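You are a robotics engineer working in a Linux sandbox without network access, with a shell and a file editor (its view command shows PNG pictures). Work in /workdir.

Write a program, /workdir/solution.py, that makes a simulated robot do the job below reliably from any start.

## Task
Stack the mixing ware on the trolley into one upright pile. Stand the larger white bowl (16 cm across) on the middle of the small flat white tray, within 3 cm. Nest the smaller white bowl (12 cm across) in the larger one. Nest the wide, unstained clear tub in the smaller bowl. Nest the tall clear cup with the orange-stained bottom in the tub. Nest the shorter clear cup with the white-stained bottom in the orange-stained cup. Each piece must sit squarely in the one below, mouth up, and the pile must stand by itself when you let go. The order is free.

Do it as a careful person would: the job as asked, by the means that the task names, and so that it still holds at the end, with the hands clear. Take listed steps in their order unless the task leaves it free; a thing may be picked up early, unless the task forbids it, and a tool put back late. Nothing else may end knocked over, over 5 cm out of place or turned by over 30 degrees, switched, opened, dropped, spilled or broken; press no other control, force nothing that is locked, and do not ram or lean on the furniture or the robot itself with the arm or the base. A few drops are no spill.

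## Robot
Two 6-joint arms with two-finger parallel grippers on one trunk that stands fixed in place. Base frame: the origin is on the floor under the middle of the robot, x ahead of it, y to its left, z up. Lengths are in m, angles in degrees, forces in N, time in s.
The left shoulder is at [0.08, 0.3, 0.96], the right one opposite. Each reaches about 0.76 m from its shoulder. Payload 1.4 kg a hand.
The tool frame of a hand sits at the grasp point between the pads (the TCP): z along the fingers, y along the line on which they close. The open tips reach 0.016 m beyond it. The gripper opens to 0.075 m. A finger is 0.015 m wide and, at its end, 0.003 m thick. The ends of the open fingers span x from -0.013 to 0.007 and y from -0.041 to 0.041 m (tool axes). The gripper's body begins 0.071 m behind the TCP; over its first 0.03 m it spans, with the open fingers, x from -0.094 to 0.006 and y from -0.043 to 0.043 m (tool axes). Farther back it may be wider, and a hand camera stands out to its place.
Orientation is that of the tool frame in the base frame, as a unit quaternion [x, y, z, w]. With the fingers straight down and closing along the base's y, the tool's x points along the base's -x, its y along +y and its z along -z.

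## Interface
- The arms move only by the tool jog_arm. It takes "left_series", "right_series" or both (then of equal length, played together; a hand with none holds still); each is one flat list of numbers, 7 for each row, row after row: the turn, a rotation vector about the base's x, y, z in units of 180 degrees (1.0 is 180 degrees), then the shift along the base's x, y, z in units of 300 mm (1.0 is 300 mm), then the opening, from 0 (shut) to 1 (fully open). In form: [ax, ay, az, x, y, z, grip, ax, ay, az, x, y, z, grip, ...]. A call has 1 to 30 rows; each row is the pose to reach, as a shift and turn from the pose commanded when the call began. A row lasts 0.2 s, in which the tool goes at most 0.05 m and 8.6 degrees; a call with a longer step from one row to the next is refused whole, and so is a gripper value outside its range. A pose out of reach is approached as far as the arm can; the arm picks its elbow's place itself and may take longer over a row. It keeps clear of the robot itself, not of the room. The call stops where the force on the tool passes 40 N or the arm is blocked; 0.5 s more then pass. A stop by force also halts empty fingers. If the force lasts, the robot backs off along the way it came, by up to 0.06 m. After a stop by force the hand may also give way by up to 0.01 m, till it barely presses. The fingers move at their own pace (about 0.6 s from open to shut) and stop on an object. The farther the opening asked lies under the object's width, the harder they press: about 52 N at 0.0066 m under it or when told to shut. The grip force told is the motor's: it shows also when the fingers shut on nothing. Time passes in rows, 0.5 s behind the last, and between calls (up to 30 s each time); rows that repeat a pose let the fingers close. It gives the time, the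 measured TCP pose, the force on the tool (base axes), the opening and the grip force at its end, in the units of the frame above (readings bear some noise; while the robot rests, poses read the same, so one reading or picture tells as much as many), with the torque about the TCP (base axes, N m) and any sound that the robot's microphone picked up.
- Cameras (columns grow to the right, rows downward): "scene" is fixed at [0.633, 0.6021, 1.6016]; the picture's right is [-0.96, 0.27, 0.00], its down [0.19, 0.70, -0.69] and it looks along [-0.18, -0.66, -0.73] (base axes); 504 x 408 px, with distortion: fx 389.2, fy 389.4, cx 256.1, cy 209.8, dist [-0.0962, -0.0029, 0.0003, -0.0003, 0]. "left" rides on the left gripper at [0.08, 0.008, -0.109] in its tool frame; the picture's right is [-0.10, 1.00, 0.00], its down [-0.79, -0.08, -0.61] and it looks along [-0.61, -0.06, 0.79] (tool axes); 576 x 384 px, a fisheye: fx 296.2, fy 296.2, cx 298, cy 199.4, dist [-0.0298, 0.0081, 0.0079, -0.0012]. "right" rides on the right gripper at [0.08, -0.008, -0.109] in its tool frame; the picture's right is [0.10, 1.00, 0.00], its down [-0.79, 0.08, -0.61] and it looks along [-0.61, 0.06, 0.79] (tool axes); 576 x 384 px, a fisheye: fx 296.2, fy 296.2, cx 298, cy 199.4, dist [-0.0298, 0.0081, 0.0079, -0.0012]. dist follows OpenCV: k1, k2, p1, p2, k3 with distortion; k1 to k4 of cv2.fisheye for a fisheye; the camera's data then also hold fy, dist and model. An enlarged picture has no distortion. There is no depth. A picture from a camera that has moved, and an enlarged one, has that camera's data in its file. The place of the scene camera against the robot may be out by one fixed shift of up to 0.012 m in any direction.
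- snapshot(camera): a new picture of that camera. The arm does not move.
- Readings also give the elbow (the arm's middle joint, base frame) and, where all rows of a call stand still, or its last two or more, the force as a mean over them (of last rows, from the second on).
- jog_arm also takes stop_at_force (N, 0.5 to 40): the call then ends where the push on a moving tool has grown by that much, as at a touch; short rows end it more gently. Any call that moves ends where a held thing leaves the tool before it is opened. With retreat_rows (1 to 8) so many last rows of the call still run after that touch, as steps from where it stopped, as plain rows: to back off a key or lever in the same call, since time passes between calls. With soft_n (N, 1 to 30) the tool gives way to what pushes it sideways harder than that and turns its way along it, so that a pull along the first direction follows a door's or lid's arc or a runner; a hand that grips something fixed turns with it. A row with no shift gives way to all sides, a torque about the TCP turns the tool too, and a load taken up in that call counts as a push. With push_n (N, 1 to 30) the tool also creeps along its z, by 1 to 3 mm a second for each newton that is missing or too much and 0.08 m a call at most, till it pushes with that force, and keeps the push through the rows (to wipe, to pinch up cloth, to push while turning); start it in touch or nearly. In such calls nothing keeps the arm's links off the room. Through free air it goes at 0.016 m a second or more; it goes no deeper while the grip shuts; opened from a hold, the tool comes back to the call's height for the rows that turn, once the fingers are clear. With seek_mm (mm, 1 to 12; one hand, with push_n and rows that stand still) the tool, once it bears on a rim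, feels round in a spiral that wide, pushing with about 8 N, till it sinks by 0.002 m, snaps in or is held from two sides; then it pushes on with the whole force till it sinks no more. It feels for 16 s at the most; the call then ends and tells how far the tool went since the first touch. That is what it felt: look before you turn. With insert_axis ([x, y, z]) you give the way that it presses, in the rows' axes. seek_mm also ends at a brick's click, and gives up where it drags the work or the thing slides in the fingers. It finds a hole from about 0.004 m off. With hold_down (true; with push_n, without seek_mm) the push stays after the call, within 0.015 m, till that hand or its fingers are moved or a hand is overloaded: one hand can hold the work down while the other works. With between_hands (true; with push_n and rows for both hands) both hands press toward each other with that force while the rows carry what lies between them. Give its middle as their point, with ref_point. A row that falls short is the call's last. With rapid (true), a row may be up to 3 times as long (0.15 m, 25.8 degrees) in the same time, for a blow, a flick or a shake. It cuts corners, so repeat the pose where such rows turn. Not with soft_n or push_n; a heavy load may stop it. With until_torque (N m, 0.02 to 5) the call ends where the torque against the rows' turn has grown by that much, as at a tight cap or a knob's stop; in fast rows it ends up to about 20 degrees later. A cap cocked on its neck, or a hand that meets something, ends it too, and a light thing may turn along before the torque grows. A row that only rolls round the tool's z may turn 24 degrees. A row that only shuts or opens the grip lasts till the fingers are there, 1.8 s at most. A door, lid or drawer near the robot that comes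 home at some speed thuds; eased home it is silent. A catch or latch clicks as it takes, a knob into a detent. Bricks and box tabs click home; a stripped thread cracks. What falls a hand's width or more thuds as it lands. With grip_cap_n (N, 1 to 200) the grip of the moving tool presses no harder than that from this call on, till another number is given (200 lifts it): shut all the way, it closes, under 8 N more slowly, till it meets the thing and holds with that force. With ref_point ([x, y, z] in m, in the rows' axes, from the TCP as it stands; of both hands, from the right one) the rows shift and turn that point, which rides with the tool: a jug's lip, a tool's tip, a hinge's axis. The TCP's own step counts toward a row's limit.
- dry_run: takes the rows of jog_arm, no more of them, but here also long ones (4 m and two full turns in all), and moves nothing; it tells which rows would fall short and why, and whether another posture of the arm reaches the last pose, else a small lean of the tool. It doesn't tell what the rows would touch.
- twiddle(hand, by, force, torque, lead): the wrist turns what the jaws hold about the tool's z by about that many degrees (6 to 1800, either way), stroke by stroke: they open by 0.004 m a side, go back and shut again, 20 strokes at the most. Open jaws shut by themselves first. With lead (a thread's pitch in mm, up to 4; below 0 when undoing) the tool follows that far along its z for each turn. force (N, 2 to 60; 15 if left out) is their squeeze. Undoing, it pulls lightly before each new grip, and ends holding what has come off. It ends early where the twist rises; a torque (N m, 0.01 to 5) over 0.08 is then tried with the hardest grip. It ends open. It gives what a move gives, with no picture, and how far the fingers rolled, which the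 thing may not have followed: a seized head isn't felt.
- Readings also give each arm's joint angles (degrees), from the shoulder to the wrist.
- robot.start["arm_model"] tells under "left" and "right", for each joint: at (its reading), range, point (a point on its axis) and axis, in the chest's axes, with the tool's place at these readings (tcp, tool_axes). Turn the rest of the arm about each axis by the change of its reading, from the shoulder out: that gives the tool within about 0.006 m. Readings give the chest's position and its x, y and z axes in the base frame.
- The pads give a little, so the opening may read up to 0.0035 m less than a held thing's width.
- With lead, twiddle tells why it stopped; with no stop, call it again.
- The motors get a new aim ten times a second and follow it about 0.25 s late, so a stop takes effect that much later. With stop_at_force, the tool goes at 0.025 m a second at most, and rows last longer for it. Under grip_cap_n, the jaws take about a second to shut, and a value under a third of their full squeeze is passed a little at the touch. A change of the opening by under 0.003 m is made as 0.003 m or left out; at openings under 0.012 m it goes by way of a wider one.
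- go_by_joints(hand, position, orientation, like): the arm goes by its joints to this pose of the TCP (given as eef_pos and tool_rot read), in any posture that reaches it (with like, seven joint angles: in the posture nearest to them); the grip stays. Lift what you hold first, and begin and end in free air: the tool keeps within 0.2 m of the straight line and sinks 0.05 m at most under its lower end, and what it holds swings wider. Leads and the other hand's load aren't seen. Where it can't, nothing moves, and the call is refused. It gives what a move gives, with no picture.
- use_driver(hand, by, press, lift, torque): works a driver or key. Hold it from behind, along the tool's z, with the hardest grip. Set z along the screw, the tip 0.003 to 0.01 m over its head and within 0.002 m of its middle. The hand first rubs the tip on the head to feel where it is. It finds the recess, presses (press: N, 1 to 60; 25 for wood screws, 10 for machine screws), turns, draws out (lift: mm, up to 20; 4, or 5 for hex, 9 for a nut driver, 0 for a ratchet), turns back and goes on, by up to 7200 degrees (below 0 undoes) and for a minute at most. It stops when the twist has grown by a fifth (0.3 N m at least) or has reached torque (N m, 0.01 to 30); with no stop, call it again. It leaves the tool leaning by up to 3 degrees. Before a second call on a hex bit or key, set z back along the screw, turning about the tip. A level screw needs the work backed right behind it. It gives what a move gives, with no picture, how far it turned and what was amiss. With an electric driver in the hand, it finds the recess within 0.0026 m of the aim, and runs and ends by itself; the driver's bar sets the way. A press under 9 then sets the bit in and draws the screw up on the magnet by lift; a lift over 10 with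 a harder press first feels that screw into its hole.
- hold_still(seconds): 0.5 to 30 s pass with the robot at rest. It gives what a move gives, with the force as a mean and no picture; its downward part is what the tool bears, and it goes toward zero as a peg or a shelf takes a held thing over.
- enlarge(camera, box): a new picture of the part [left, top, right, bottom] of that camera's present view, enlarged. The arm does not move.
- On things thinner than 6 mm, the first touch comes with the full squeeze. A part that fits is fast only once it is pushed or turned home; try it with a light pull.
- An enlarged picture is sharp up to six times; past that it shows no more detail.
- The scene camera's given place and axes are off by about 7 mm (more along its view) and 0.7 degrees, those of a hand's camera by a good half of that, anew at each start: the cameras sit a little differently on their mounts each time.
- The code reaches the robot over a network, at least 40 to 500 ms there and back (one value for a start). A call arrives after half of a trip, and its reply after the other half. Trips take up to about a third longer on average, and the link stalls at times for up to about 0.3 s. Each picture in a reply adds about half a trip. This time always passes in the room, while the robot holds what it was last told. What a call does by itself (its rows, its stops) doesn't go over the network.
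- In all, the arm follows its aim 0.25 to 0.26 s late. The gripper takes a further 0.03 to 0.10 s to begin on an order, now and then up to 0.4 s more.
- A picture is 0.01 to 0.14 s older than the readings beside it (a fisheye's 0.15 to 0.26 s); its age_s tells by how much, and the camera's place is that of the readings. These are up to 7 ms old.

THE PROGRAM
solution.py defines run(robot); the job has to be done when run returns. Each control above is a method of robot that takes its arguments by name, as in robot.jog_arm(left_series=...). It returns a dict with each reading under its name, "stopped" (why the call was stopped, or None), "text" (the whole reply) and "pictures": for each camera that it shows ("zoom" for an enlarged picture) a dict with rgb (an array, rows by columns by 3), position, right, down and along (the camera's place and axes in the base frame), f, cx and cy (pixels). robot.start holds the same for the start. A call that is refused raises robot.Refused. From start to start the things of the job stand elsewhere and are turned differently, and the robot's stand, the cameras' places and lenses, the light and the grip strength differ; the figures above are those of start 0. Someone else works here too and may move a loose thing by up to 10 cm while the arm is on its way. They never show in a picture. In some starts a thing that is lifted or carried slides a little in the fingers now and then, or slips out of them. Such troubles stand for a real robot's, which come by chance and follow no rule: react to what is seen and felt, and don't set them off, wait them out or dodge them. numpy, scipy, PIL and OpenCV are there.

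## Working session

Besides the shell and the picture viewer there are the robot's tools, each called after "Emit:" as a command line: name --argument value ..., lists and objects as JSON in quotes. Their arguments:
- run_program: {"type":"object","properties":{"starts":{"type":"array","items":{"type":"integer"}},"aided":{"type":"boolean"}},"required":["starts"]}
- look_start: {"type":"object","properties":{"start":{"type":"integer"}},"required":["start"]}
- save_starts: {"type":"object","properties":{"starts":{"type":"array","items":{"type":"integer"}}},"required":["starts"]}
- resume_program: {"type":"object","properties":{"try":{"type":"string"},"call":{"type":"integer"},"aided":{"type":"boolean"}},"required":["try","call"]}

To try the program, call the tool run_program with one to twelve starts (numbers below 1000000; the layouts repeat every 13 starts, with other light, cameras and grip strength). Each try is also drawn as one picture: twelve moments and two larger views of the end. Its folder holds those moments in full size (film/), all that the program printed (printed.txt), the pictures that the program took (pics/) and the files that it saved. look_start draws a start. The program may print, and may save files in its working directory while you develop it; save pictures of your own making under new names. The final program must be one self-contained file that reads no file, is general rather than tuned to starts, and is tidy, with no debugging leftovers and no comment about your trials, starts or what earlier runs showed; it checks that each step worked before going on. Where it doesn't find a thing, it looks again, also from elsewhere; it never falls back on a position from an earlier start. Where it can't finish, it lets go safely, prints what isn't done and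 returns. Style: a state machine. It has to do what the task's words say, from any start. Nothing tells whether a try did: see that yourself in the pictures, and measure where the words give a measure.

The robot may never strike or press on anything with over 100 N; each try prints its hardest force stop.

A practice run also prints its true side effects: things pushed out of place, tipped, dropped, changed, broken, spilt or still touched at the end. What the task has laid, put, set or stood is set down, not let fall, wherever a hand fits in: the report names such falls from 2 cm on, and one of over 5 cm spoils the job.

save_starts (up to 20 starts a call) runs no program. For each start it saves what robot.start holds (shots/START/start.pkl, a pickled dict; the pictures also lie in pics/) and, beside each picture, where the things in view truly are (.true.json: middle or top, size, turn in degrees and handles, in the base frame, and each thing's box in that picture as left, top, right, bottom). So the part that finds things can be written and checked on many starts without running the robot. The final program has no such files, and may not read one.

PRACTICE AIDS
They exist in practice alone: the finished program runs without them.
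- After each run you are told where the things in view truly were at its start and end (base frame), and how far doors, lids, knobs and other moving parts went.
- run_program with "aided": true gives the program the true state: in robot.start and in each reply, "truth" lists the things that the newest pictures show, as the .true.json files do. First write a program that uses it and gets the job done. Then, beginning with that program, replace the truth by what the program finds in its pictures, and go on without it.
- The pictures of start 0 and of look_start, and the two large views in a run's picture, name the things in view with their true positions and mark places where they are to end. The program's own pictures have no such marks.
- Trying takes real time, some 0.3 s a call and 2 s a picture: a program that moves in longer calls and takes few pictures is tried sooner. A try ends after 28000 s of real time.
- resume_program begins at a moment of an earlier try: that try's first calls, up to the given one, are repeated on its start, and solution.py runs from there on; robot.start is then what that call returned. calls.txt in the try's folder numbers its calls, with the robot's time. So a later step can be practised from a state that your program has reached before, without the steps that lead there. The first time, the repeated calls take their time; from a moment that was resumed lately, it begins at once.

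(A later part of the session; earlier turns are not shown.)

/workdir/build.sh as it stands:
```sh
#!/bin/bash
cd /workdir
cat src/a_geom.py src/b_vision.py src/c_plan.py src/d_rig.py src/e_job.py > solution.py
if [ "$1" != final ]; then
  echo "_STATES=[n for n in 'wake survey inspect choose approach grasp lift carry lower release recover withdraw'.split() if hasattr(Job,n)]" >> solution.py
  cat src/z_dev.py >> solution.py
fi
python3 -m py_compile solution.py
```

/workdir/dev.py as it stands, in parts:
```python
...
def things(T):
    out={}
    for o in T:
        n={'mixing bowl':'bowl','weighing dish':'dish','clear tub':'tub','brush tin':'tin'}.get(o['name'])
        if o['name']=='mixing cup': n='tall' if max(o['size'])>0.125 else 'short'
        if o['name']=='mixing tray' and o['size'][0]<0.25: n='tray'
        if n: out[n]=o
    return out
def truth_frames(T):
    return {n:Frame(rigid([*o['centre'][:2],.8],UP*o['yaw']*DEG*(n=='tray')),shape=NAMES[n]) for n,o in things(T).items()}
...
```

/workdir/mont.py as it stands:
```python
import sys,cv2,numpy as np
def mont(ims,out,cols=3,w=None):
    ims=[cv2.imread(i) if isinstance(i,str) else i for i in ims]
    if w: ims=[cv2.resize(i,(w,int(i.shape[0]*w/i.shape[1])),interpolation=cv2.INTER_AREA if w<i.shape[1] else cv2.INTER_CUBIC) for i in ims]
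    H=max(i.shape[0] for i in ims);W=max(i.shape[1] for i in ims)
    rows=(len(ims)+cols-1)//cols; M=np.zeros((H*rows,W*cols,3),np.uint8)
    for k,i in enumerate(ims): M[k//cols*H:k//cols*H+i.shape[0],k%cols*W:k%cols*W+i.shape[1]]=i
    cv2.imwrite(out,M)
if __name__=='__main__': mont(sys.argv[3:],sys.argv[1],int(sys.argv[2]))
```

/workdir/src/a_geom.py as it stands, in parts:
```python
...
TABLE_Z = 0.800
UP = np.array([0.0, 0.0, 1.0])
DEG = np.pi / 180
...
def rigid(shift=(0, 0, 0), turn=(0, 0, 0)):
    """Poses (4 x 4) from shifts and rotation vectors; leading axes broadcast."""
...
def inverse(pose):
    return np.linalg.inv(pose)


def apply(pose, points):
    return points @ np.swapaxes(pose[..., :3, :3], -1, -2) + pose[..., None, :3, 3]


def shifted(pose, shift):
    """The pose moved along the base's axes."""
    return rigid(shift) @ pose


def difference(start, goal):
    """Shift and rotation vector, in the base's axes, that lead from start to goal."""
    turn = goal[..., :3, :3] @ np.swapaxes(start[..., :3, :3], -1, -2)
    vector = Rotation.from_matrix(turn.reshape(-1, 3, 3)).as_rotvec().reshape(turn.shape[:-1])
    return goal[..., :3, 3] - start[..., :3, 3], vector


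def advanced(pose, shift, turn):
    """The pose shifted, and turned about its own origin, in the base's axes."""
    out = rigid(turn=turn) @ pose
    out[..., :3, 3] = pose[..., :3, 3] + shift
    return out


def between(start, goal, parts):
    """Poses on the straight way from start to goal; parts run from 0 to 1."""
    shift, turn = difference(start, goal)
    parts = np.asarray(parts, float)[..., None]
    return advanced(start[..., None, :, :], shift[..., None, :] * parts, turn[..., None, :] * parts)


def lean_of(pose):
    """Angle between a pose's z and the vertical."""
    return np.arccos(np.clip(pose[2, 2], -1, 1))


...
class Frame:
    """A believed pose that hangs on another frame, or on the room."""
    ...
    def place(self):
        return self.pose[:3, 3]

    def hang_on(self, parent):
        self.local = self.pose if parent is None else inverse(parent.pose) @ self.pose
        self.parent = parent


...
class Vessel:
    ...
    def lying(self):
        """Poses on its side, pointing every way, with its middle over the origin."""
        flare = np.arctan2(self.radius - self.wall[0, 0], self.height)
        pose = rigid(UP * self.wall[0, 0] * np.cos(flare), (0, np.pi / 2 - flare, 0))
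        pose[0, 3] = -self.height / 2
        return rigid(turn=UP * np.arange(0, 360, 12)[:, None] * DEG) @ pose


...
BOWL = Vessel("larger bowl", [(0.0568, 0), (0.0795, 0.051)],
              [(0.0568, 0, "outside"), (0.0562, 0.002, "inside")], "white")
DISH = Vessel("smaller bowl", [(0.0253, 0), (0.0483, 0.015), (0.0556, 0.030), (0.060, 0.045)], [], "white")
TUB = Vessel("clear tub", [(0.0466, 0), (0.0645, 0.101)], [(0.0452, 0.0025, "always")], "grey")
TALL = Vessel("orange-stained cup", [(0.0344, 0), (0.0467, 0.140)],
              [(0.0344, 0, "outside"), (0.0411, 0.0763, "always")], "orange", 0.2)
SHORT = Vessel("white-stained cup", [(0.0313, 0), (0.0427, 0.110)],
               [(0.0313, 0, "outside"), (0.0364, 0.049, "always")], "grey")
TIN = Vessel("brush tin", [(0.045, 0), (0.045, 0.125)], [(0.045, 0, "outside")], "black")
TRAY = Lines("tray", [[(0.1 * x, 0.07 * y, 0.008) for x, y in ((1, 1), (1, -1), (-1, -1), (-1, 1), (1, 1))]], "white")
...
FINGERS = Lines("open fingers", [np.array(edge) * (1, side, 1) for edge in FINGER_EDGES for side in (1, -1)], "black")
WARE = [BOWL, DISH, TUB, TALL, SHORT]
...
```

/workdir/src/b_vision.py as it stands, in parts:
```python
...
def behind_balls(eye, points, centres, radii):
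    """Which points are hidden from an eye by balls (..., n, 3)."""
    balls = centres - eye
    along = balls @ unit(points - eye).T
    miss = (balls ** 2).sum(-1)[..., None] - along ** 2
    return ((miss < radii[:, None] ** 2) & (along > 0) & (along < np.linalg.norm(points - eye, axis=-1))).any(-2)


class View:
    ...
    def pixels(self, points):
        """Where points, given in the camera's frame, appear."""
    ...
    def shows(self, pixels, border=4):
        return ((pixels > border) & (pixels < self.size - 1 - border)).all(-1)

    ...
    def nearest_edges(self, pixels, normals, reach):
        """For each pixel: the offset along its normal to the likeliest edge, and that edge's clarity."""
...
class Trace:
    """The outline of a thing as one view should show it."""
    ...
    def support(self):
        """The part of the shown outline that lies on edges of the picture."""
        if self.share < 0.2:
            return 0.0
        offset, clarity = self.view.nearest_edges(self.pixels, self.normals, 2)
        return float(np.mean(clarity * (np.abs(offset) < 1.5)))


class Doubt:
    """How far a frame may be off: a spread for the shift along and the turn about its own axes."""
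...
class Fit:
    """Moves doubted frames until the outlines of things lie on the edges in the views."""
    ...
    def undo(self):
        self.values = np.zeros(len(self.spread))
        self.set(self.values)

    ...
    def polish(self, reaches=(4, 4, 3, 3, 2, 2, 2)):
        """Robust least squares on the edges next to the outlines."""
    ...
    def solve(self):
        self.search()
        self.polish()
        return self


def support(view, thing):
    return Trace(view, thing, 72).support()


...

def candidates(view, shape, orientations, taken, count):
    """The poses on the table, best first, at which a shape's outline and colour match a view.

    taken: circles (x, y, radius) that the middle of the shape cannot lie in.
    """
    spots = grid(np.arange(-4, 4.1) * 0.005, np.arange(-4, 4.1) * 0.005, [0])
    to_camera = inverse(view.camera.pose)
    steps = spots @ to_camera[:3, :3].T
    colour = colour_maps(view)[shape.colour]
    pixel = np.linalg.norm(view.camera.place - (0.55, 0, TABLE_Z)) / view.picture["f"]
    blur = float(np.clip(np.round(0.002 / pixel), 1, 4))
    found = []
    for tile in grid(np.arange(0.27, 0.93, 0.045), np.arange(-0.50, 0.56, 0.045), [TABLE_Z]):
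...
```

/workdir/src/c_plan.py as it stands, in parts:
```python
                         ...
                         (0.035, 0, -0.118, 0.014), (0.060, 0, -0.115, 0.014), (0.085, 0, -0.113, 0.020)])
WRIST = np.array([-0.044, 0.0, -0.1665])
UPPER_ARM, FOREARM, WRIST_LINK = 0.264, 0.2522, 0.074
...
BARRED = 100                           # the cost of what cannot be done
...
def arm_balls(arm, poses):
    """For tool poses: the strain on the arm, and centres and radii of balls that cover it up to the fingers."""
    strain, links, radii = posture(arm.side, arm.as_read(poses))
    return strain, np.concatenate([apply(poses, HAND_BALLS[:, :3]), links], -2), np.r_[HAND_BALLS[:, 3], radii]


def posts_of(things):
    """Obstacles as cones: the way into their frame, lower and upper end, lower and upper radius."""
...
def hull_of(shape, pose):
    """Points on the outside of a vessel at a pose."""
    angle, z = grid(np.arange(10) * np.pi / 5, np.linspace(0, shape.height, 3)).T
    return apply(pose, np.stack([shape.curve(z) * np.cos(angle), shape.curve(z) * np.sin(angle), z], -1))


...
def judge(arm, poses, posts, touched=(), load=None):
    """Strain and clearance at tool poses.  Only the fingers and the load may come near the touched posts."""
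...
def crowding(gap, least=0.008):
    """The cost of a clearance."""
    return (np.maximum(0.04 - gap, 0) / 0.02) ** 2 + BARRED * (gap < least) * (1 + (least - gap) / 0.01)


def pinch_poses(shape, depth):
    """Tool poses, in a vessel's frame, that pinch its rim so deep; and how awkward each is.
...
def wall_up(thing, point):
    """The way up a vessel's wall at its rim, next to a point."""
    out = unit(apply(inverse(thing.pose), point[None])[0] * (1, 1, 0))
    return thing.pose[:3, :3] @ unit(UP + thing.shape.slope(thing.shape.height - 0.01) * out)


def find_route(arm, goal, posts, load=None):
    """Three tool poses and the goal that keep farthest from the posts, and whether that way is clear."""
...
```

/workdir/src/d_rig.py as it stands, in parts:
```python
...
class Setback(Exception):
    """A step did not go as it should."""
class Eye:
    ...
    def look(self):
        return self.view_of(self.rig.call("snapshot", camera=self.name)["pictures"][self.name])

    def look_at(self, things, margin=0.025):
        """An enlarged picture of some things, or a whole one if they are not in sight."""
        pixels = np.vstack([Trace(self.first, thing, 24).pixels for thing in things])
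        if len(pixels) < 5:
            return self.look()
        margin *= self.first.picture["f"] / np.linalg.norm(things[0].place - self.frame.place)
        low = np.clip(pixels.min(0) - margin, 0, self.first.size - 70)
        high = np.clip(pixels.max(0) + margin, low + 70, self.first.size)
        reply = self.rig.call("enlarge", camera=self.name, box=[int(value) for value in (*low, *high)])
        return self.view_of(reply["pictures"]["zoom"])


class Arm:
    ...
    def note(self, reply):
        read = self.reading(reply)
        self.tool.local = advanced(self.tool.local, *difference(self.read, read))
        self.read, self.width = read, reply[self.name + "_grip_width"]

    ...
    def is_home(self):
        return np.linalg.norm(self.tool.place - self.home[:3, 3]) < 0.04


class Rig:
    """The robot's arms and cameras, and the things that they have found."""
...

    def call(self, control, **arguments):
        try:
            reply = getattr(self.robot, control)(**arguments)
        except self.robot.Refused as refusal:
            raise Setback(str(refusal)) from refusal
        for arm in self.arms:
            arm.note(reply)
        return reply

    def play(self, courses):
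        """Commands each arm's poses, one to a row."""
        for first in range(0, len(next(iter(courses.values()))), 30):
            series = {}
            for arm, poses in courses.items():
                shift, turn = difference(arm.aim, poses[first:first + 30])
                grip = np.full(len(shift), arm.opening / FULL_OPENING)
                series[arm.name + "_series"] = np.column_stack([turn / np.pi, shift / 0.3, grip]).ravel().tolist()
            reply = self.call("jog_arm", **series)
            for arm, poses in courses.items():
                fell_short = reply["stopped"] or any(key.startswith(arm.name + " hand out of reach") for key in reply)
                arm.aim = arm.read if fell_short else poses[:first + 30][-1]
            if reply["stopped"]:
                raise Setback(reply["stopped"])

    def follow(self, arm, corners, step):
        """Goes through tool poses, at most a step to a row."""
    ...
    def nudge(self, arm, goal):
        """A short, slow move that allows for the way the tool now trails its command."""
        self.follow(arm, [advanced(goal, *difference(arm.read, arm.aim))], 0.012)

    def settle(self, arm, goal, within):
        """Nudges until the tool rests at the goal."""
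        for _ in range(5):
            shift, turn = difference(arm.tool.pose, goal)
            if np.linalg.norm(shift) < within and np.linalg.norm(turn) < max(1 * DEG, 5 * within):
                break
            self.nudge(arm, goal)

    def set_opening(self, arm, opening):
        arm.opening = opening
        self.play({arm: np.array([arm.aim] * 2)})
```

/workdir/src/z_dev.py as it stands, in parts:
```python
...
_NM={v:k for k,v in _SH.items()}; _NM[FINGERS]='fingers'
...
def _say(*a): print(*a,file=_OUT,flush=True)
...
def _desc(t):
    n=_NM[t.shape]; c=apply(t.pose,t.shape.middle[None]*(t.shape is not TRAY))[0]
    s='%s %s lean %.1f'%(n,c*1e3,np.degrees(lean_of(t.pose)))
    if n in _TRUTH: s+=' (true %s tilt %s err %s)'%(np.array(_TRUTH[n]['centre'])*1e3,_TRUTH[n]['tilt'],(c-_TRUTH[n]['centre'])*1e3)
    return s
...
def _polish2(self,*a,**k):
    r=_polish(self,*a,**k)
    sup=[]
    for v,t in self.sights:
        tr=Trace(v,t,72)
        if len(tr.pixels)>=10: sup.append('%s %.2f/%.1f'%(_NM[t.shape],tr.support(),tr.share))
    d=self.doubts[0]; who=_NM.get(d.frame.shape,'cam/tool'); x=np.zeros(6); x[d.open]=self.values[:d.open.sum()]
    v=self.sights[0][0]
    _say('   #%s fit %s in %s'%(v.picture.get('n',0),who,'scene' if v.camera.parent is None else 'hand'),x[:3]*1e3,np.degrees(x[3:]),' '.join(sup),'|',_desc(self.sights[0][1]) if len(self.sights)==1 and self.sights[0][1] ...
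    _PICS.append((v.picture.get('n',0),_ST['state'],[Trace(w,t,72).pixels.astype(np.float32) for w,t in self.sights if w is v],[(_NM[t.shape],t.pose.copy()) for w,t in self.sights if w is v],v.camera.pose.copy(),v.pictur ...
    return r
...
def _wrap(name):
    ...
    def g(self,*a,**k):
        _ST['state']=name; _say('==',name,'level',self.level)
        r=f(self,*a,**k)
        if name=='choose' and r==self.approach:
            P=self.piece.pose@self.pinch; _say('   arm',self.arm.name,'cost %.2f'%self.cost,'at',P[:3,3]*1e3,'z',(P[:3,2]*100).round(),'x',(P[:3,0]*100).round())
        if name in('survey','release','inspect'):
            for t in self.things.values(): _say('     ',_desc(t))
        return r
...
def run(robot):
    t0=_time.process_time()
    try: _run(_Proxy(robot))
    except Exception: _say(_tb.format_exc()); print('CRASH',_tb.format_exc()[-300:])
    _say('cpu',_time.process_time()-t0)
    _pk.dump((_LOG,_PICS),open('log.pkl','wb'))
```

View /workdir/v/a.png

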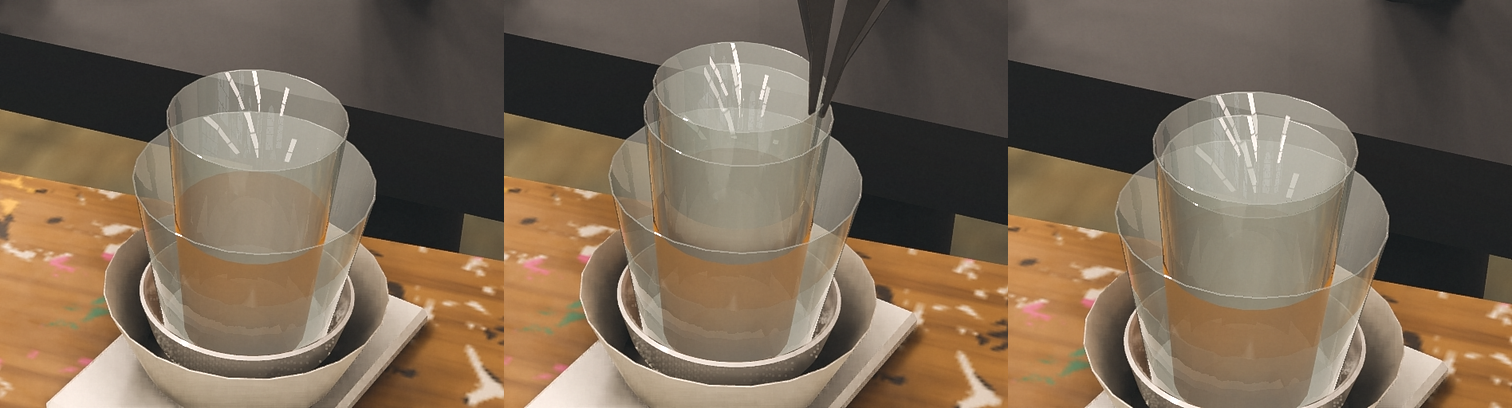

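```bash
cd /workdir; python3 - <<'E'
s=open('src/d_rig.py').read()
s=s.replace('''self.rig.call("snapshot", camera=self.name)''','''self.rig.robot.snapshot(camera=self.name)''')
s=s.replace('''self.rig.call("enlarge", camera=self.name, box''','''self.rig.robot.enlarge(camera=self.name, box''')
a=s.index('    def call('); b=s.index('    def play(')
s=s[:a]+s[b:]
s=s.replace('''            reply = self.call("jog_arm", **series)
            for arm, poses in courses.items():
''','''            reply = self.robot.jog_arm(**series)
            for arm in self.arms:
                arm.note(reply)
            for arm, poses in courses.items():
''')
s+='''# ------------------------------------------------------------- the trolley

# The part of a thing's outline that lies on edges when it is surely, likely or perhaps there.
SURE, LIKELY, FAINT = 0.65, 0.52, 0.36


class Trolley:
    """Finds the things on the trolley and keeps track of them."""

    def __init__(self, rig):
        self.rig = rig
        self.things = {shape: Frame(shape=shape) for shape in (TRAY, BOWL, DISH, TALL, SHORT, TIN, TUB)}

    def posts(self, without=()):
        return posts_of([thing for thing in self.rig.known if thing not in without])

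    def survey(self):
        """Finds what the scene camera shows, and squares that camera with the trolley's top."""
        scene = self.rig.scene
        wide = scene.look()
        sights = [(self.search(thing, scene, wide, self.standing(thing)), thing) for thing in self.things.values()]
        sights = [(view, thing) for view, thing in sights if view]
        doubts = [Doubt(scene.frame, 0.01, 0.6 * DEG)]
        for _, thing in sights:
            self.stand(thing, scene, TABLE_Z)
            doubts.append(Doubt(thing, (0.05, 0.05, 0), (0, 0, 2 * DEG * (thing.shape is TRAY))))
        Fit(sights, doubts).polish((6, 5, 4, 3, 3, 2, 2, 2))

    def sight_hand(self, arm, shift, turn):
        """Corrects where a tool is by what its camera shows."""
        view = arm.eye.look()
        Fit([(view, thing) for thing in self.rig.known], [Doubt(arm.tool, shift, turn)]).solve()
        return view

    @staticmethod
    def standing(thing):
        return rigid(turn=UP * np.arange(0, 180 if thing.shape is TRAY else 1, 9)[:, None] * DEG)

    @staticmethod
    def stand(thing, eye, height, level=True):
        """Slides a thing along an eye's line of sight until its foot is at a height."""
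        ray = apply(thing.pose, thing.shape.middle[None])[0] - eye.frame.place
        thing.local = shifted(thing.pose, ray * (height - thing.place[2]) / ray[2])
        if level:
            middle = apply(thing.pose, thing.shape.middle[None])[0]
            thing.local = rigid((*middle[:2], height), UP * np.arctan2(thing.pose[1, 0], thing.pose[0, 0]))

    def measure(self, thing, eye, pose, shift, tilt):
        """Fits a thing, from a pose on, in an enlarged picture.  Gives the support and the view."""
        thing.local = pose
        view = eye.look_at([thing])
        turn = (tilt, tilt, 5 * DEG * (thing.shape is TRAY))
        Fit([(view, thing)], [Doubt(thing, shift, turn, thing.shape.middle)]).solve()
        return support(view, thing), view

    def search(self, thing, eye, wide, orientations):
        """Looks all over a picture for a thing.  Gives a view that shows it, or None."""
        known, before = self.rig.known, thing.local
        taken = [(*apply(other.pose, other.shape.middle[None])[0, :2], 0.075) for other in known if other is not thing]
        wide.opaque = [other for other in wide.opaque if other is not thing]
        best = (LIKELY, None, before)
        for _, pose in candidates(wide, thing.shape, orientations, taken, 5):
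            score, view = self.measure(thing, eye, pose, 0.008, (1 if lean_of(pose) < DEG else 5) * DEG)
            if score > best[0]:
                best = (score, view, thing.local)
            if score > SURE:
                break
        _, view, thing.local = best
        if view and thing not in known:
            known.append(thing)
        return view

    def confirm(self, thing, eyes, pose, enough=LIKELY, shift=0.005, tilt=2 * DEG):
        """The first eye that sees a thing at or near a pose, or None."""
        before = thing.local
        for eye in eyes:
            if self.measure(thing, eye, pose, shift, tilt)[0] > enough:
                return eye
        thing.local = before
        return None

    def locate(self, thing, eyes, height=TABLE_Z):
        """Finds a thing where it was, or else standing at a height or lying anywhere.  Tells whether it did."""
        eye = thing in self.rig.known and self.confirm(thing, eyes[:1], thing.pose)
        ways = [shifted(self.standing(thing), UP * (height - TABLE_Z))]
        if height == TABLE_Z and thing.shape in (TUB, TALL, SHORT):
            ways.append(thing.shape.lying())
        for orientations in ways:
            eye = eye or next((each for each in eyes if self.search(thing, each, each.look(), orientations)), None)
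        if eye and lean_of(thing.pose) < 4 * DEG and abs(thing.place[2] - height) < 0.008:
            self.stand(thing, eye, height, level=height == TABLE_Z)
        return bool(eye)


'''
open('src/d_rig.py','w').write(s)
s=open('src/b_vision.py').read()
s=s.replace('''        """The part of the shown outline that lies on edges of the picture."""
        if self.share < 0.2:
            return 0.0
        offset, clarity = self.view.nearest_edges(self.pixels, self.normals, 2)
        return float(np.mean(clarity * (np.abs(offset) < 1.5)))''','''        """The part of the shown outline that lies on edges of the picture; less if little of it shows."""
        if not len(self.pixels):
            return 0.0
        offset, clarity = self.view.nearest_edges(self.pixels, self.normals, 2)
        return float(np.mean(clarity * (np.abs(offset) < 1.5)) * min(1, self.share / 0.4))''')
s=s.replace('''def candidates(view, shape, orientations, taken, count):
    """The poses on the table, best first, at which a shape's outline and colour match a view.

    taken: circles''','''def candidates(view, shape, orientations, taken, count):
    """The poses, best first, at which a shape's outline and colour match a view.

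    orientations: poses on the origin, to be shifted all over the trolley's top.
    taken: circles''')
open('src/b_vision.py','w').write(s)
E
cat > src/e_job.py <<'E'
# ----------------------------------------------------------------- the job

# For each piece: how deep it is pinched, how far its foot rests above the foot
# of the thing below, and how far off that thing's middle it may sit.
PINCH_DEPTH = {BOWL: 0.022, DISH: 0.019, TUB: 0.022, TALL: 0.022, SHORT: 0.013}
SEAT_HEIGHT = {BOWL: 0.012, DISH: 0.004, TUB: 0.0225, TALL: 0.0035, SHORT: 0.020}
SEAT_PLAY = {BOWL: 0.018, DISH: 0.012, TUB: 0.010, TALL: 0.014, SHORT: 0.012}
SEAT_LEAN = 6 * DEG
TURNS = rigid(turn=UP * np.arange(0, 360, 10)[:, None] * DEG)
STAND_OFF = 0.045
HOVER = 0.025
EMPTY_GRIP = 0.0006
MOST_SETBACKS = 7


def top_of(thing):
    return thing.place[2] + (SEAT_HEIGHT[BOWL] if thing.shape is TRAY else thing.shape.height)


class Job:
    """The state machine.  Each state does one step, checks it and returns the next state.

        wake > survey > inspect > choose > approach > grasp > lift > carry > align > lower > release > withdraw
                           ^-----------------------------------------------------------------------------'

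    A step that fails raises Setback, which leads through recover (and put_back) to withdraw.
    """

    def __init__(self, robot):
        self.rig = Rig(robot)
        self.trolley = Trolley(self.rig)
        self.order = [self.trolley.things[shape] for shape in (TRAY, *WARE)]
        self.level = 0          # how many pieces are in the pile
        self.setbacks = []      # what has gone wrong with the present piece
        self.shunned = []       # the pinches with which it went wrong
        self.arm = self.pinch = self.turn = self.picked_at = None
        self.at_rim = self.released = False

    def run(self):
        state = self.wake
        while state:
            try:
                state = state()
            except (Setback, self.rig.robot.Refused) as setback:
                self.setbacks.append(str(setback))
                state = self.recover if len(self.setbacks) < MOST_SETBACKS + 4 else self.finish

    # -- what the states share

    @property
    def piece(self):
        return self.order[self.level + 1]

    @property
    def base(self):
        return self.order[self.level]

    @property
    def pile(self):
        return self.order[:self.level + 1]

    @property
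    def idle(self):
        return next(arm for arm in self.rig.arms if arm is not self.arm)

    @property
    def eyes(self):
        return [self.rig.scene] + [arm.eye for arm in self.rig.arms if arm.is_home()]

    def seat(self):
        """Where the piece belongs."""
        return rigid(apply(self.base.pose, UP[None] * SEAT_HEIGHT[self.piece.shape])[0])

    def is_seated(self, slack=1.0):
        off = self.piece.place - self.seat()[:3, 3]
        return (np.hypot(*off[:2]) < slack * SEAT_PLAY[self.piece.shape] and abs(off[2]) < slack * 0.008
                and lean_of(self.piece.pose) < slack * SEAT_LEAN)

    def is_on_pile(self):
        return np.hypot(*(self.piece.place - self.base.place)[:2]) < 0.06

    def hover_height(self):
        """How far above its seat the piece is clear of the pile."""
        return max(top_of(thing) for thing in self.pile) - self.seat()[2, 3] + HOVER

    def stand_off(self, distance):
        """The tool's pose, that far out from the pinch along the piece's wall."""
        pose = self.piece.pose @ self.pinch
        return shifted(pose, distance * wall_up(self.piece, pose[:3, 3]))

    def over_seat(self, height):
        """The tool's pose that holds the piece upright, that far above its seat."""
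        return shifted(self.seat() @ self.turn @ inverse(self.piece.local), UP * height)

    def pose_cost(self, arm, poses, touched):
        strain, gap = judge(arm, poses, self.trolley.posts([self.piece, *touched]), posts_of(touched))
        return (strain + crowding(gap)) / 2

    def placing_cost(self, arm, poses):
        """The cost of tool poses that seat the piece."""
        heights = (0, self.hover_height(), self.hover_height() + 0.02)
        cost = sum(self.pose_cost(arm, shifted(poses, UP * height), self.pile) for height in heights)
        _, centres, radii = arm_balls(arm, poses)
        hidden = behind_balls(self.rig.scene.frame.place, hull_of(self.piece.shape, self.seat()), centres, radii)
        return cost + 4 * hidden.mean(-1)

    def travel(self, arm, goal, insist=False):
        """Takes a tool, and the piece if it holds it, to a pose along a clear way."""
        held = self.level < len(WARE) and self.piece.parent is arm.tool
        load = hull_of(self.piece.shape, self.piece.local) if held else None
        corners, clear = find_route(arm, goal, self.trolley.posts([self.piece] if held else []), load)
        if not (clear or insist):
            raise Setback("there is no clear way")
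        self.rig.follow(arm, corners, 0.03 if held else 0.045)

    def sight_rim(self, shift, turn):
        """Corrects the tool by its own camera, and makes sure that the piece is before it."""
        view = self.trolley.sight_hand(self.arm, shift, turn)
        Fit([(view, self.piece)], [Doubt(self.arm.tool, 0.003, 0.3 * DEG)]).solve()
        if support(view, self.piece) < FAINT:
            raise Setback(f"the {self.piece.shape.name} is not where it was")

    def sight_load(self, wide):
        """Measures how the piece sits in the fingers."""
        piece = self.piece
        if self.arm.width < EMPTY_GRIP:
            raise Setback(f"the {piece.shape.name} is not in the fingers")
        view = self.arm.eye.look()
        best = (0, piece.local)
        for shift, turn in [(0.001, 1.5 * DEG), (0.003, 6 * DEG), (0.006, 12 * DEG)][wide:]:
            piece.local = best[1]
            Fit([(view, piece)], [Doubt(piece, shift, turn, self.pinch[:3, 3])]).solve()
            best = max(best, (support(view, piece), piece.local), key=lambda entry: entry[0])
            if best[0] > LIKELY:
                break
        piece.local = best[1]
        if best[0] < 0.8 * FAINT:
            raise Setback(f"the {piece.shape.name} has turned in the fingers")

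    def sight_tool(self, views, shift, turn):
        """Corrects the tool by where other cameras see the piece that it holds."""
        fit = Fit([(view, self.piece) for view in views], [Doubt(self.arm.tool, shift, turn)]).solve()
        if max(support(view, self.piece) for view in views) < 0.8 * FAINT:
            fit.undo()

    def look_at_pile(self):
        return [eye.look_at([self.piece, self.base]) for eye in (self.rig.scene, self.idle.eye)]

    # -- the states

    def wake(self):
        """Finds the hands' cameras by the fingers that they show, and raises both hands out of the way."""
        courses = {}
        for arm in self.rig.arms:
            camera = arm.eye.frame
            Fit([(arm.eye.first, Frame(parent=arm.tool, shape=FINGERS))], [Doubt(camera, 0.003, 0.3 * DEG)]).solve()
            mount = rigid(camera.local[:3, 3])
            raised = shifted(arm.read @ mount, UP * 0.035)
            tilted = advanced(raised, UP * 0.125, np.array([0, -42 * DEG, 0]))
            course = np.vstack([between(arm.read @ mount, raised, [0.5, 1]), between(raised, tilted, np.arange(1, 8) / 7)])
            course = course @ inverse(mount)
            courses[arm] = np.vstack([course, between(course[-1], arm.home, np.minimum(np.arange(1, 12) / 10, 1))])
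        self.rig.play(courses)
        return self.survey

    def survey(self):
        self.trolley.survey()
        for arm in self.rig.arms:
            self.trolley.sight_hand(arm, 0.012, 3 * DEG)
        return self.inspect

    def inspect(self):
        """Checks the pile, then finds everything that is still loose."""
        if self.picked_at is not None:
            self.check_pile()
        self.picked_at, self.released = None, False
        if self.level == len(WARE) or len(self.setbacks) >= MOST_SETBACKS:
            return self.finish
        needed = [self.piece] + ([self.base] if self.level == 0 else [])
        missing = [thing for thing in self.trolley.things.values()
                   if (thing in needed or thing not in self.pile) and not self.trolley.locate(thing, self.eyes)]
        if any(thing in needed or thing not in self.rig.known for thing in missing):
            return self.look_around(missing, needed)
        return self.choose

    def look_around(self, missing, needed):
        for arm in self.rig.arms:
            if missing:
                self.travel(arm, arm.lookout)
                self.trolley.sight_hand(arm, 0.006, 1.5 * DEG)
                missing = [thing for thing in missing if not self.trolley.locate(thing, [arm.eye])]
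                self.travel(arm, arm.home, insist=True)
        for thing in needed:
            if thing in missing:
                self.setbacks += [f"the {thing.shape.name} is nowhere to be seen"] * 3
                return self.inspect
        return self.choose

    def check_pile(self):
        """After the piece has been handled: goes up a level if it sits in its seat."""
        piece, seat = self.piece, self.seat()
        if np.hypot(*(piece.place - seat[:3, 3])[:2]) > 0.12:
            return
        guided = piece.shape is SHORT
        eye = self.trolley.confirm(piece, self.eyes, seat, FAINT if self.released else LIKELY,
                                   (0.002, 0.002, 0.008) if guided else 0.004, (1 if guided else 4) * DEG)
        if eye and self.is_seated():
            self.trolley.stand(piece, eye, seat[2, 3], level=False)
            self.level += 1
            self.setbacks, self.shunned = [], []
        elif self.released:
            self.setbacks.append(f"the {piece.shape.name} did not sit squarely")

    def choose(self):
        """Picks the arm and the pinch with which the piece is best taken and set down."""
        piece = self.piece
        pinches, awkward = pinch_poses(piece.shape, PINCH_DEPTH[piece.shape])
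        around = TURNS[:, None] @ pinches
        poses = piece.pose @ around
        back = TURNS[:, :3, :3] @ wall_up(Frame(shape=piece.shape), pinches[0, :3, 3]) @ piece.pose[:3, :3].T
        touched = [piece, *self.pile] if self.is_on_pile() else [piece]
        options = []
        for arm in self.rig.arms:
            cost = awkward + self.placing_cost(arm, self.seat() @ around).min(0)
            for way in (0 * UP, STAND_OFF * back[:, None], HOVER * UP):
                cost = cost + self.pose_cost(arm, shifted(poses, way), touched)
            for other, pinch in self.shunned:
                cost = cost + (other is arm) * np.exp(-(np.linalg.norm(difference(pinch, around)[1], axis=-1) / 0.6) ** 2)
            best = np.unravel_index(cost.argmin(), cost.shape)
            options.append((cost[best], arm, around[best]))
        cost, self.arm, self.pinch = min(options, key=lambda option: option[0])
        if cost > BARRED / 2:
            raise Setback(f"no hand can take the {piece.shape.name}")
        return self.approach

    def approach(self):
        arm = self.arm
        arm.opening = 0.02 if self.piece.shape is DISH and self.is_on_pile() else 0.036
        self.travel(arm, self.stand_off(STAND_OFF))
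        self.sight_rim(0.009, 1.7 * DEG)
        self.rig.settle(arm, self.stand_off(0.035), 0.003)
        return self.grasp

    def grasp(self):
        rig, arm = self.rig, self.arm
        self.at_rim = True
        rig.nudge(arm, self.stand_off(0.004))
        self.sight_rim(0.003, 0.7 * DEG)
        rig.settle(arm, self.stand_off(0), 0.0018)
        rig.set_opening(arm, 0.0)
        if arm.width < EMPTY_GRIP:
            raise Setback(f"the fingers missed the {self.piece.shape.name}")
        self.picked_at = arm.tool.pose
        self.piece.hang_on(arm.tool)
        return self.lift

    def lift(self):
        height = self.hover_height() if self.is_on_pile() else 0.03
        self.rig.settle(self.arm, shifted(self.arm.tool.pose, UP * height), 0.012)
        self.sight_load(wide=True)
        self.sight_tool([self.rig.scene.look_at([self.piece])], 0.005, 1 * DEG)
        return self.carry

    def carry(self):
        arm = self.arm
        poses = self.seat() @ TURNS @ inverse(self.piece.local)
        cost = self.placing_cost(arm, poses) + 0.3 * np.linalg.norm(difference(arm.tool.pose, poses)[1], axis=-1) ** 2
        if cost.min() > BARRED / 2:
            raise Setback(f"the {self.piece.shape.name} cannot be set down as it is held")
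        self.turn = TURNS[cost.argmin()]
        self.travel(arm, self.over_seat(self.hover_height()))
        return self.align

    def align(self):
        """Makes sure that the pile is still there, and brings the piece upright over its middle."""
        base, height = self.base, self.hover_height()
        self.sight_load(wide=True)
        views = self.look_at_pile()
        Fit([(views[1], thing) for thing in self.pile], [Doubt(self.idle.tool, 0.002, 0.4 * DEG)]).solve()
        self.sight_tool(views, 0.008, 2 * DEG)
        if max(support(view, base) for view in views) < FAINT:
            return self.follow_pile
        if lean_of(self.piece.pose) > 12 * DEG:
            self.setbacks.append(f"the {self.piece.shape.name} slid in the fingers")
            return self.carry if len(self.setbacks) < MOST_SETBACKS else self.put_back
        self.rig.settle(self.arm, self.over_seat(height - 0.012), 0.002)
        return self.lower

    def follow_pile(self):
        """The pile is not under the piece: finds where it has gone."""
        base, before = self.base, self.base.place
        self.setbacks.append(f"the {base.shape.name} is not where it was")
        if len(self.setbacks) >= MOST_SETBACKS or not self.trolley.locate(base, self.eyes, before[2]):
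            return self.put_back
        for thing in self.pile[:-1]:
            thing.local = shifted(thing.local, base.place - before)
        return self.carry

    def lower(self):
        """Sinks the piece into its seat in steps, measuring it before each."""
        rig, arm, piece = self.rig, self.arm, self.piece
        for stage in ([0.5] if self.hover_height() > 0.09 else []) + [0.012, 0]:
            self.sight_load(wide=False)
            self.sight_tool(self.look_at_pile(), 0.002, 0.7 * DEG)
            last = self.lowest_height()
            if stage:
                rig.nudge(arm, self.over_seat(last + (stage if stage < 0.1 else stage * self.hover_height())))
            else:
                rig.settle(arm, self.over_seat(last), 0.0018)
        if arm.width < EMPTY_GRIP:
            raise Setback(f"the {piece.shape.name} is not in the fingers")
        return self.release

    def lowest_height(self):
        """How near to its seat the fingers can bring the piece: none fits between the two cups."""
        if self.piece.shape is not SHORT:
            return 0.0
        return max(0.0, top_of(self.base) + 0.002 - apply(self.over_seat(0), FINGER_TIPS)[:, 2].min())

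    def release(self):
        self.let_go()
        self.released = True
        return self.withdraw

    def let_go(self):
        self.piece.hang_on(None)
        self.rig.set_opening(self.arm, 0.017 if self.piece.shape is DISH else 0.028)

    def withdraw(self):
        """Draws the fingers off the rim and takes both hands out of the way."""
        if self.at_rim:
            self.at_rim = False
            arm = self.arm
            self.rig.nudge(arm, shifted(arm.tool.pose, (STAND_OFF + 0.005) * wall_up(self.piece, arm.tool.place)))
        for arm in self.rig.arms:
            if not arm.is_home():
                self.travel(arm, arm.home, insist=True)
                self.trolley.sight_hand(arm, 0.008, 2 * DEG)
        return self.inspect if self.rig.known else self.survey

    def recover(self):
        if self.arm:
            self.shunned.append((self.arm, self.pinch))
        if self.at_rim and self.piece.parent and self.arm.width > EMPTY_GRIP:
            return self.put_back
        if self.at_rim:
            self.let_go()
        return self.withdraw

    def put_back(self):
        """Sets the piece down where it was taken."""
        rig, arm = self.rig, self.arm
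        if self.is_on_pile():
            rig.nudge(arm, shifted(arm.tool.pose, UP * (self.hover_height() + self.seat()[2, 3] - self.piece.place[2])))
        self.travel(arm, shifted(self.picked_at, UP * 0.03), insist=True)
        rig.settle(arm, self.picked_at, 0.003)
        self.let_go()
        return self.withdraw

    def finish(self):
        for below, shape in list(zip((TRAY, *WARE), WARE))[self.level:]:
            print(f"Not done: the {shape.name} does not sit in its place on the {below.name}.")
        if self.level < len(WARE):
            print(f"Stopped because {self.setbacks[-1]}.")
        return None


def run(robot):
    Job(robot).run()
E
python3 - <<'E'
s=open('/workdir/src/c_plan.py').read()
s=s.replace('''WRIST = np.array''','''FINGER_TIPS = np.array([(x, 0, z) for x, z in ((0.006, 0.0155), (-0.006, 0.0155))])
WRIST = np.array''')
open('/workdir/src/c_plan.py','w').write(s)
s=open('/workdir/src/z_dev.py').read()
s=s.replace("""'cost %.2f'%self.cost,""","")
s=s.replace("""        r=f(self,*a,**k)
        if name=='choose'""","""        try: r=f(self,*a,**k)
        except Exception as e:
            _say('!! SETBACK',name,'level',self.level,repr(e)); print('SB',name,self.level,str(e)[:90]); raise
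        if name=='choose'""")
s=s.replace("""        if name in('survey','release','inspect'):
            for t in self.things.values(): _say('     ',_desc(t))""","""        if name in('inspect',):
            for t in self.rig.known: _say('     ',_desc(t))
            if self.setbacks: _say('   setbacks',self.setbacks)""")
s=s.replace("""    sup=[]
""","""    sup=[]
    if not self.sights: return r
""")
s=s.replace("""if len(tr.pixels)>=10: sup""","""if len(tr.pixels)>=10 or len(self.sights)<3: sup""")
s=s.replace("""'scene' if v.camera.parent is None else 'hand')""","""'scene' if v.camera.parent is None else 'hand'+('Z' if 'model' not in v.picture else ''))""")
s=s.replace("""if len(self.sights)==1 and self.sights[0][1].shape is not FINGERS""","""if len({id(t) for _,t in self.sights})==1 and self.sights[0][1].shape is not FINGERS""")
s=s.replace("""    _PICS.append((v.picture.get('n',0),_ST['state'],[Trace(w,t,72).pixels.astype(np.float32) for w,t in self.sights if w is v],[(_NM[t.shape],t.pose.copy()) for w,t in self.sights if w is v],v.camera.pose.copy(),v.picture))""",
"""    for v in {id(w):w for w,_ in self.sights}.values():
        _PICS.append((v.picture.get('n',0),_ST['state'],[Trace(w,t,72).pixels.astype(np.float32) for w,t in self.sights if w is v],[(_NM[t.shape],t.pose.copy()) for w,t in self.sights if w is v],v.camera.pose.copy(),v.picture))""")
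s=s.replace("""    _say('cpu',""","""    _say('level',_ST['job'].level,'cpu',""")
open('/workdir/src/z_dev.py','w').write(s)
E
cd /workdir; sed -i "s/'wake survey inspect choose approach grasp lift carry lower release recover withdraw'/'wake survey inspect look_around choose approach grasp lift carry align follow_pile lower release recover put_back withdraw finish'/" build.sh; ./build.sh; cat t_plan.py | head -40
```

```text
from dev import *
class R: pass
for i in [0,1,2,3,4,5,6,7,8,9,11,12]:
    r=R(); r.start=pickle.load(open(f'shots/{i}/start.pkl','rb')); j=Job(r)
    T=truth_frames(json.load(open(f'shots/{i}/pics/000_scene.true.json'))['things'])
    for n,f in T.items(): j.things[f.shape].local=f.local
    out=str(i); t0=time.time()
    for j.level in range(5):
        for a in j.rig.arms: a.read=a.home.copy(); a.tool.local=a.home.copy()
        j.choose(); a=j.arm; P=j.piece.pose@j.pinch
        r1=find_route(a,j.stand_off(),j.posts())
        a.read=shifted(P,UP*.03); a.tool.local=a.read.copy(); j.piece.local=shifted(j.piece.local,UP*.03); j.piece.hang_on(a.tool)
        poses=j.seat()@TURNS@inverse(j.piece.local); c=j.placing_cost(a,poses); g=shifted(poses[c.argmin()],UP*(top_of(j.base)-j.seat()[2,3]+.025))
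        r2=find_route(a,g,j.posts([j.piece]),hull_of(j.piece,a.tool))
        out+=' | %s %.1f t%2.0f s%2.0f %s%s'%(a.name[0],j.cost,np.degrees(np.arccos(-P[2,2])),np.degrees(np.arcsin(-P[2,0])),'+-'[r1 is None],'+-'[r2 is None])
        j.piece.parent=None; j.piece.local=j.seat()
    print(out,'%.1fs'%(time.time()-t0))
```

```bash
cd /workdir; cat > t_plan.py <<'E'
from dev import *
class R: pass
def put(a,P): a.read=a.aim=P.copy(); a.tool.local=P.copy()
rng=np.random.default_rng(int(sys.argv[1]) if len(sys.argv)>1 else 0)
for i in [0,1,2,3,4,5,6,7,8,9,11,12]:
    r=R(); r.start=pickle.load(open(f'shots/{i}/start.pkl','rb')); j=Job(r)
    T=truth_frames(json.load(open(f'shots/{i}/pics/000_scene.true.json'))['things'])
    for n,f in T.items(): j.trolley.things[f.shape].local=f.local; j.rig.known.append(j.trolley.things[f.shape])
    out=str(i); t0=time.time(); info=[]
    def follow(arm,corners,step):
        P=np.concatenate([arm.tool.pose[None],corners]); Q=between(P[:-1],P[1:],np.linspace(0,1,20)).reshape(-1,4,4)
        held=j.piece.parent is not None
        load=hull_of(j.piece.shape,j.piece.local) if held else None
        s,g=judge(arm,Q,j.trolley.posts([j.piece] if held else []),load=load)
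        info.append('%2.0f'%(g[8:-8].min()*1e3)+('h%3.0f'%((apply(Q,load)[...,2].min(1).max()-.8)*1e3) if held else '')+('!' if s.max()>100 else ''))
        put(arm,corners[-1])
    j.rig.follow=follow
    for j.level in range(5):
        for a in j.rig.arms: put(a,a.home)
        info.clear()
        try:
            j.choose(); a=j.arm; P=j.piece.pose@j.pinch
            j.travel(a,j.stand_off(STAND_OFF)); put(a,P); j.piece.hang_on(a.tool); put(a,shifted(P,UP*.03))
            j.carry(); put(a,j.over_seat(0)); j.piece.hang_on(None); put(a,j.stand_off(.05)); j.travel(a,a.home)
        except Setback as e: info.append('SB '+str(e))
        out+=' | %s t%2.0f s%3.0f %s'%(a.name[0],np.degrees(np.arccos(-P[2,2])),np.degrees(np.arcsin(-P[2,0])),' '.join(info))
        j.piece.parent=None; j.piece.local=j.seat()
    print(out,'%.0fs'%(time.time()-t0))
E
python3 t_plan.py
```

```text
0 | l t50 s 40 35 37h 49 53 | l t24 s 19 40 33h115 52 | r t22 s 20 40 36h114 56 | r t45 s 45 39 36h205 46 | l t45 s 45 41 37h235 38 8s
1 | l t31 s 18 50 34h 47 66 | l t24 s 19 43 40h124 52 | r t22 s 20 43 37h117 59 | r t45 s 45 40 33h187 40 | l t50 s 50 36 39h243 51 7s
2 | l t31 s 18 47 39h 52 37 | l t24 s 19 36 40h124 62 | r t22 s 20 37 35h112 51 | r t35 s 35 40 34h187 45 | l t50 s 50 38 32h224 47 6s
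3 | l t46 s 36 40 37h 85 54 | l t24 s 19 47 37h124 59 | r t22 s 20 43 38h124 42 | r t45 s 45 39 35h187 51 | l t50 s 50 43 33h227 48 6s
4 | l t31 s 18 40 48h 85 42 | l t24 s 19 37 40h124 59 | l t22 s 20 33 38h124 44 | r t40 s 40 39 39h198 40 | l t35 s 35 35 34h228 52 7s
5 | l t31 s 18 36 34h 77 40 | r t24 s 19 41 29h124 66 | r t22 s 20 34 40h124 39 | r t30 s 30 44 28h176 43 | l t45 s 45 36 37h235 44 6s
6 | l t38 s 27 42 36h 53 56 | l t24 s 19 38 28h118 59 | l t27 s 25 42 35h124 48 | r t50 s 50 38 33h190 52 | l t50 s 50 43 35h230 42 7s
7 | l t50 s 40 51 39h 52 67 | l t24 s 19 45 38h124 52 | r t27 s 25 45 36h119 49 | r t45 s 45 41 32h182 40 | l t50 s 50 38 34h228 51 8s
8 | l t42 s 32 47 36h 85 67 | l t24 s 19 48 40h124 69 | r t22 s 20 38 35h124 43 | r t45 s 45 39 35h187 41 | l t45 s 45 41 37h236 51 8s
9 | l t31 s 18 44 32h 43 57 | l t24 s 19 38 32h124 51 | r t27 s 25 36 35h111 52 | r t45 s 45 35 32h187 47 | l t40 s 40 39 34h228 39 7s
11 | l t46 s 36 44 50h 85 60 | l t24 s 19 54 40h124 52 | r t22 s 20 40 35h112 57 | r t45 s 45 41 36h191 40 | l t55 s 55 38 31h224 49 7s
12 | l t31 s 18 43 24h 53 56 | l t24 s 19 45 36h118 46 | l t22 s 20 33 37h124 44 | r t50 s 50 40 32h183 50 | l t40 s 40 46 37h237 39 7s
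```

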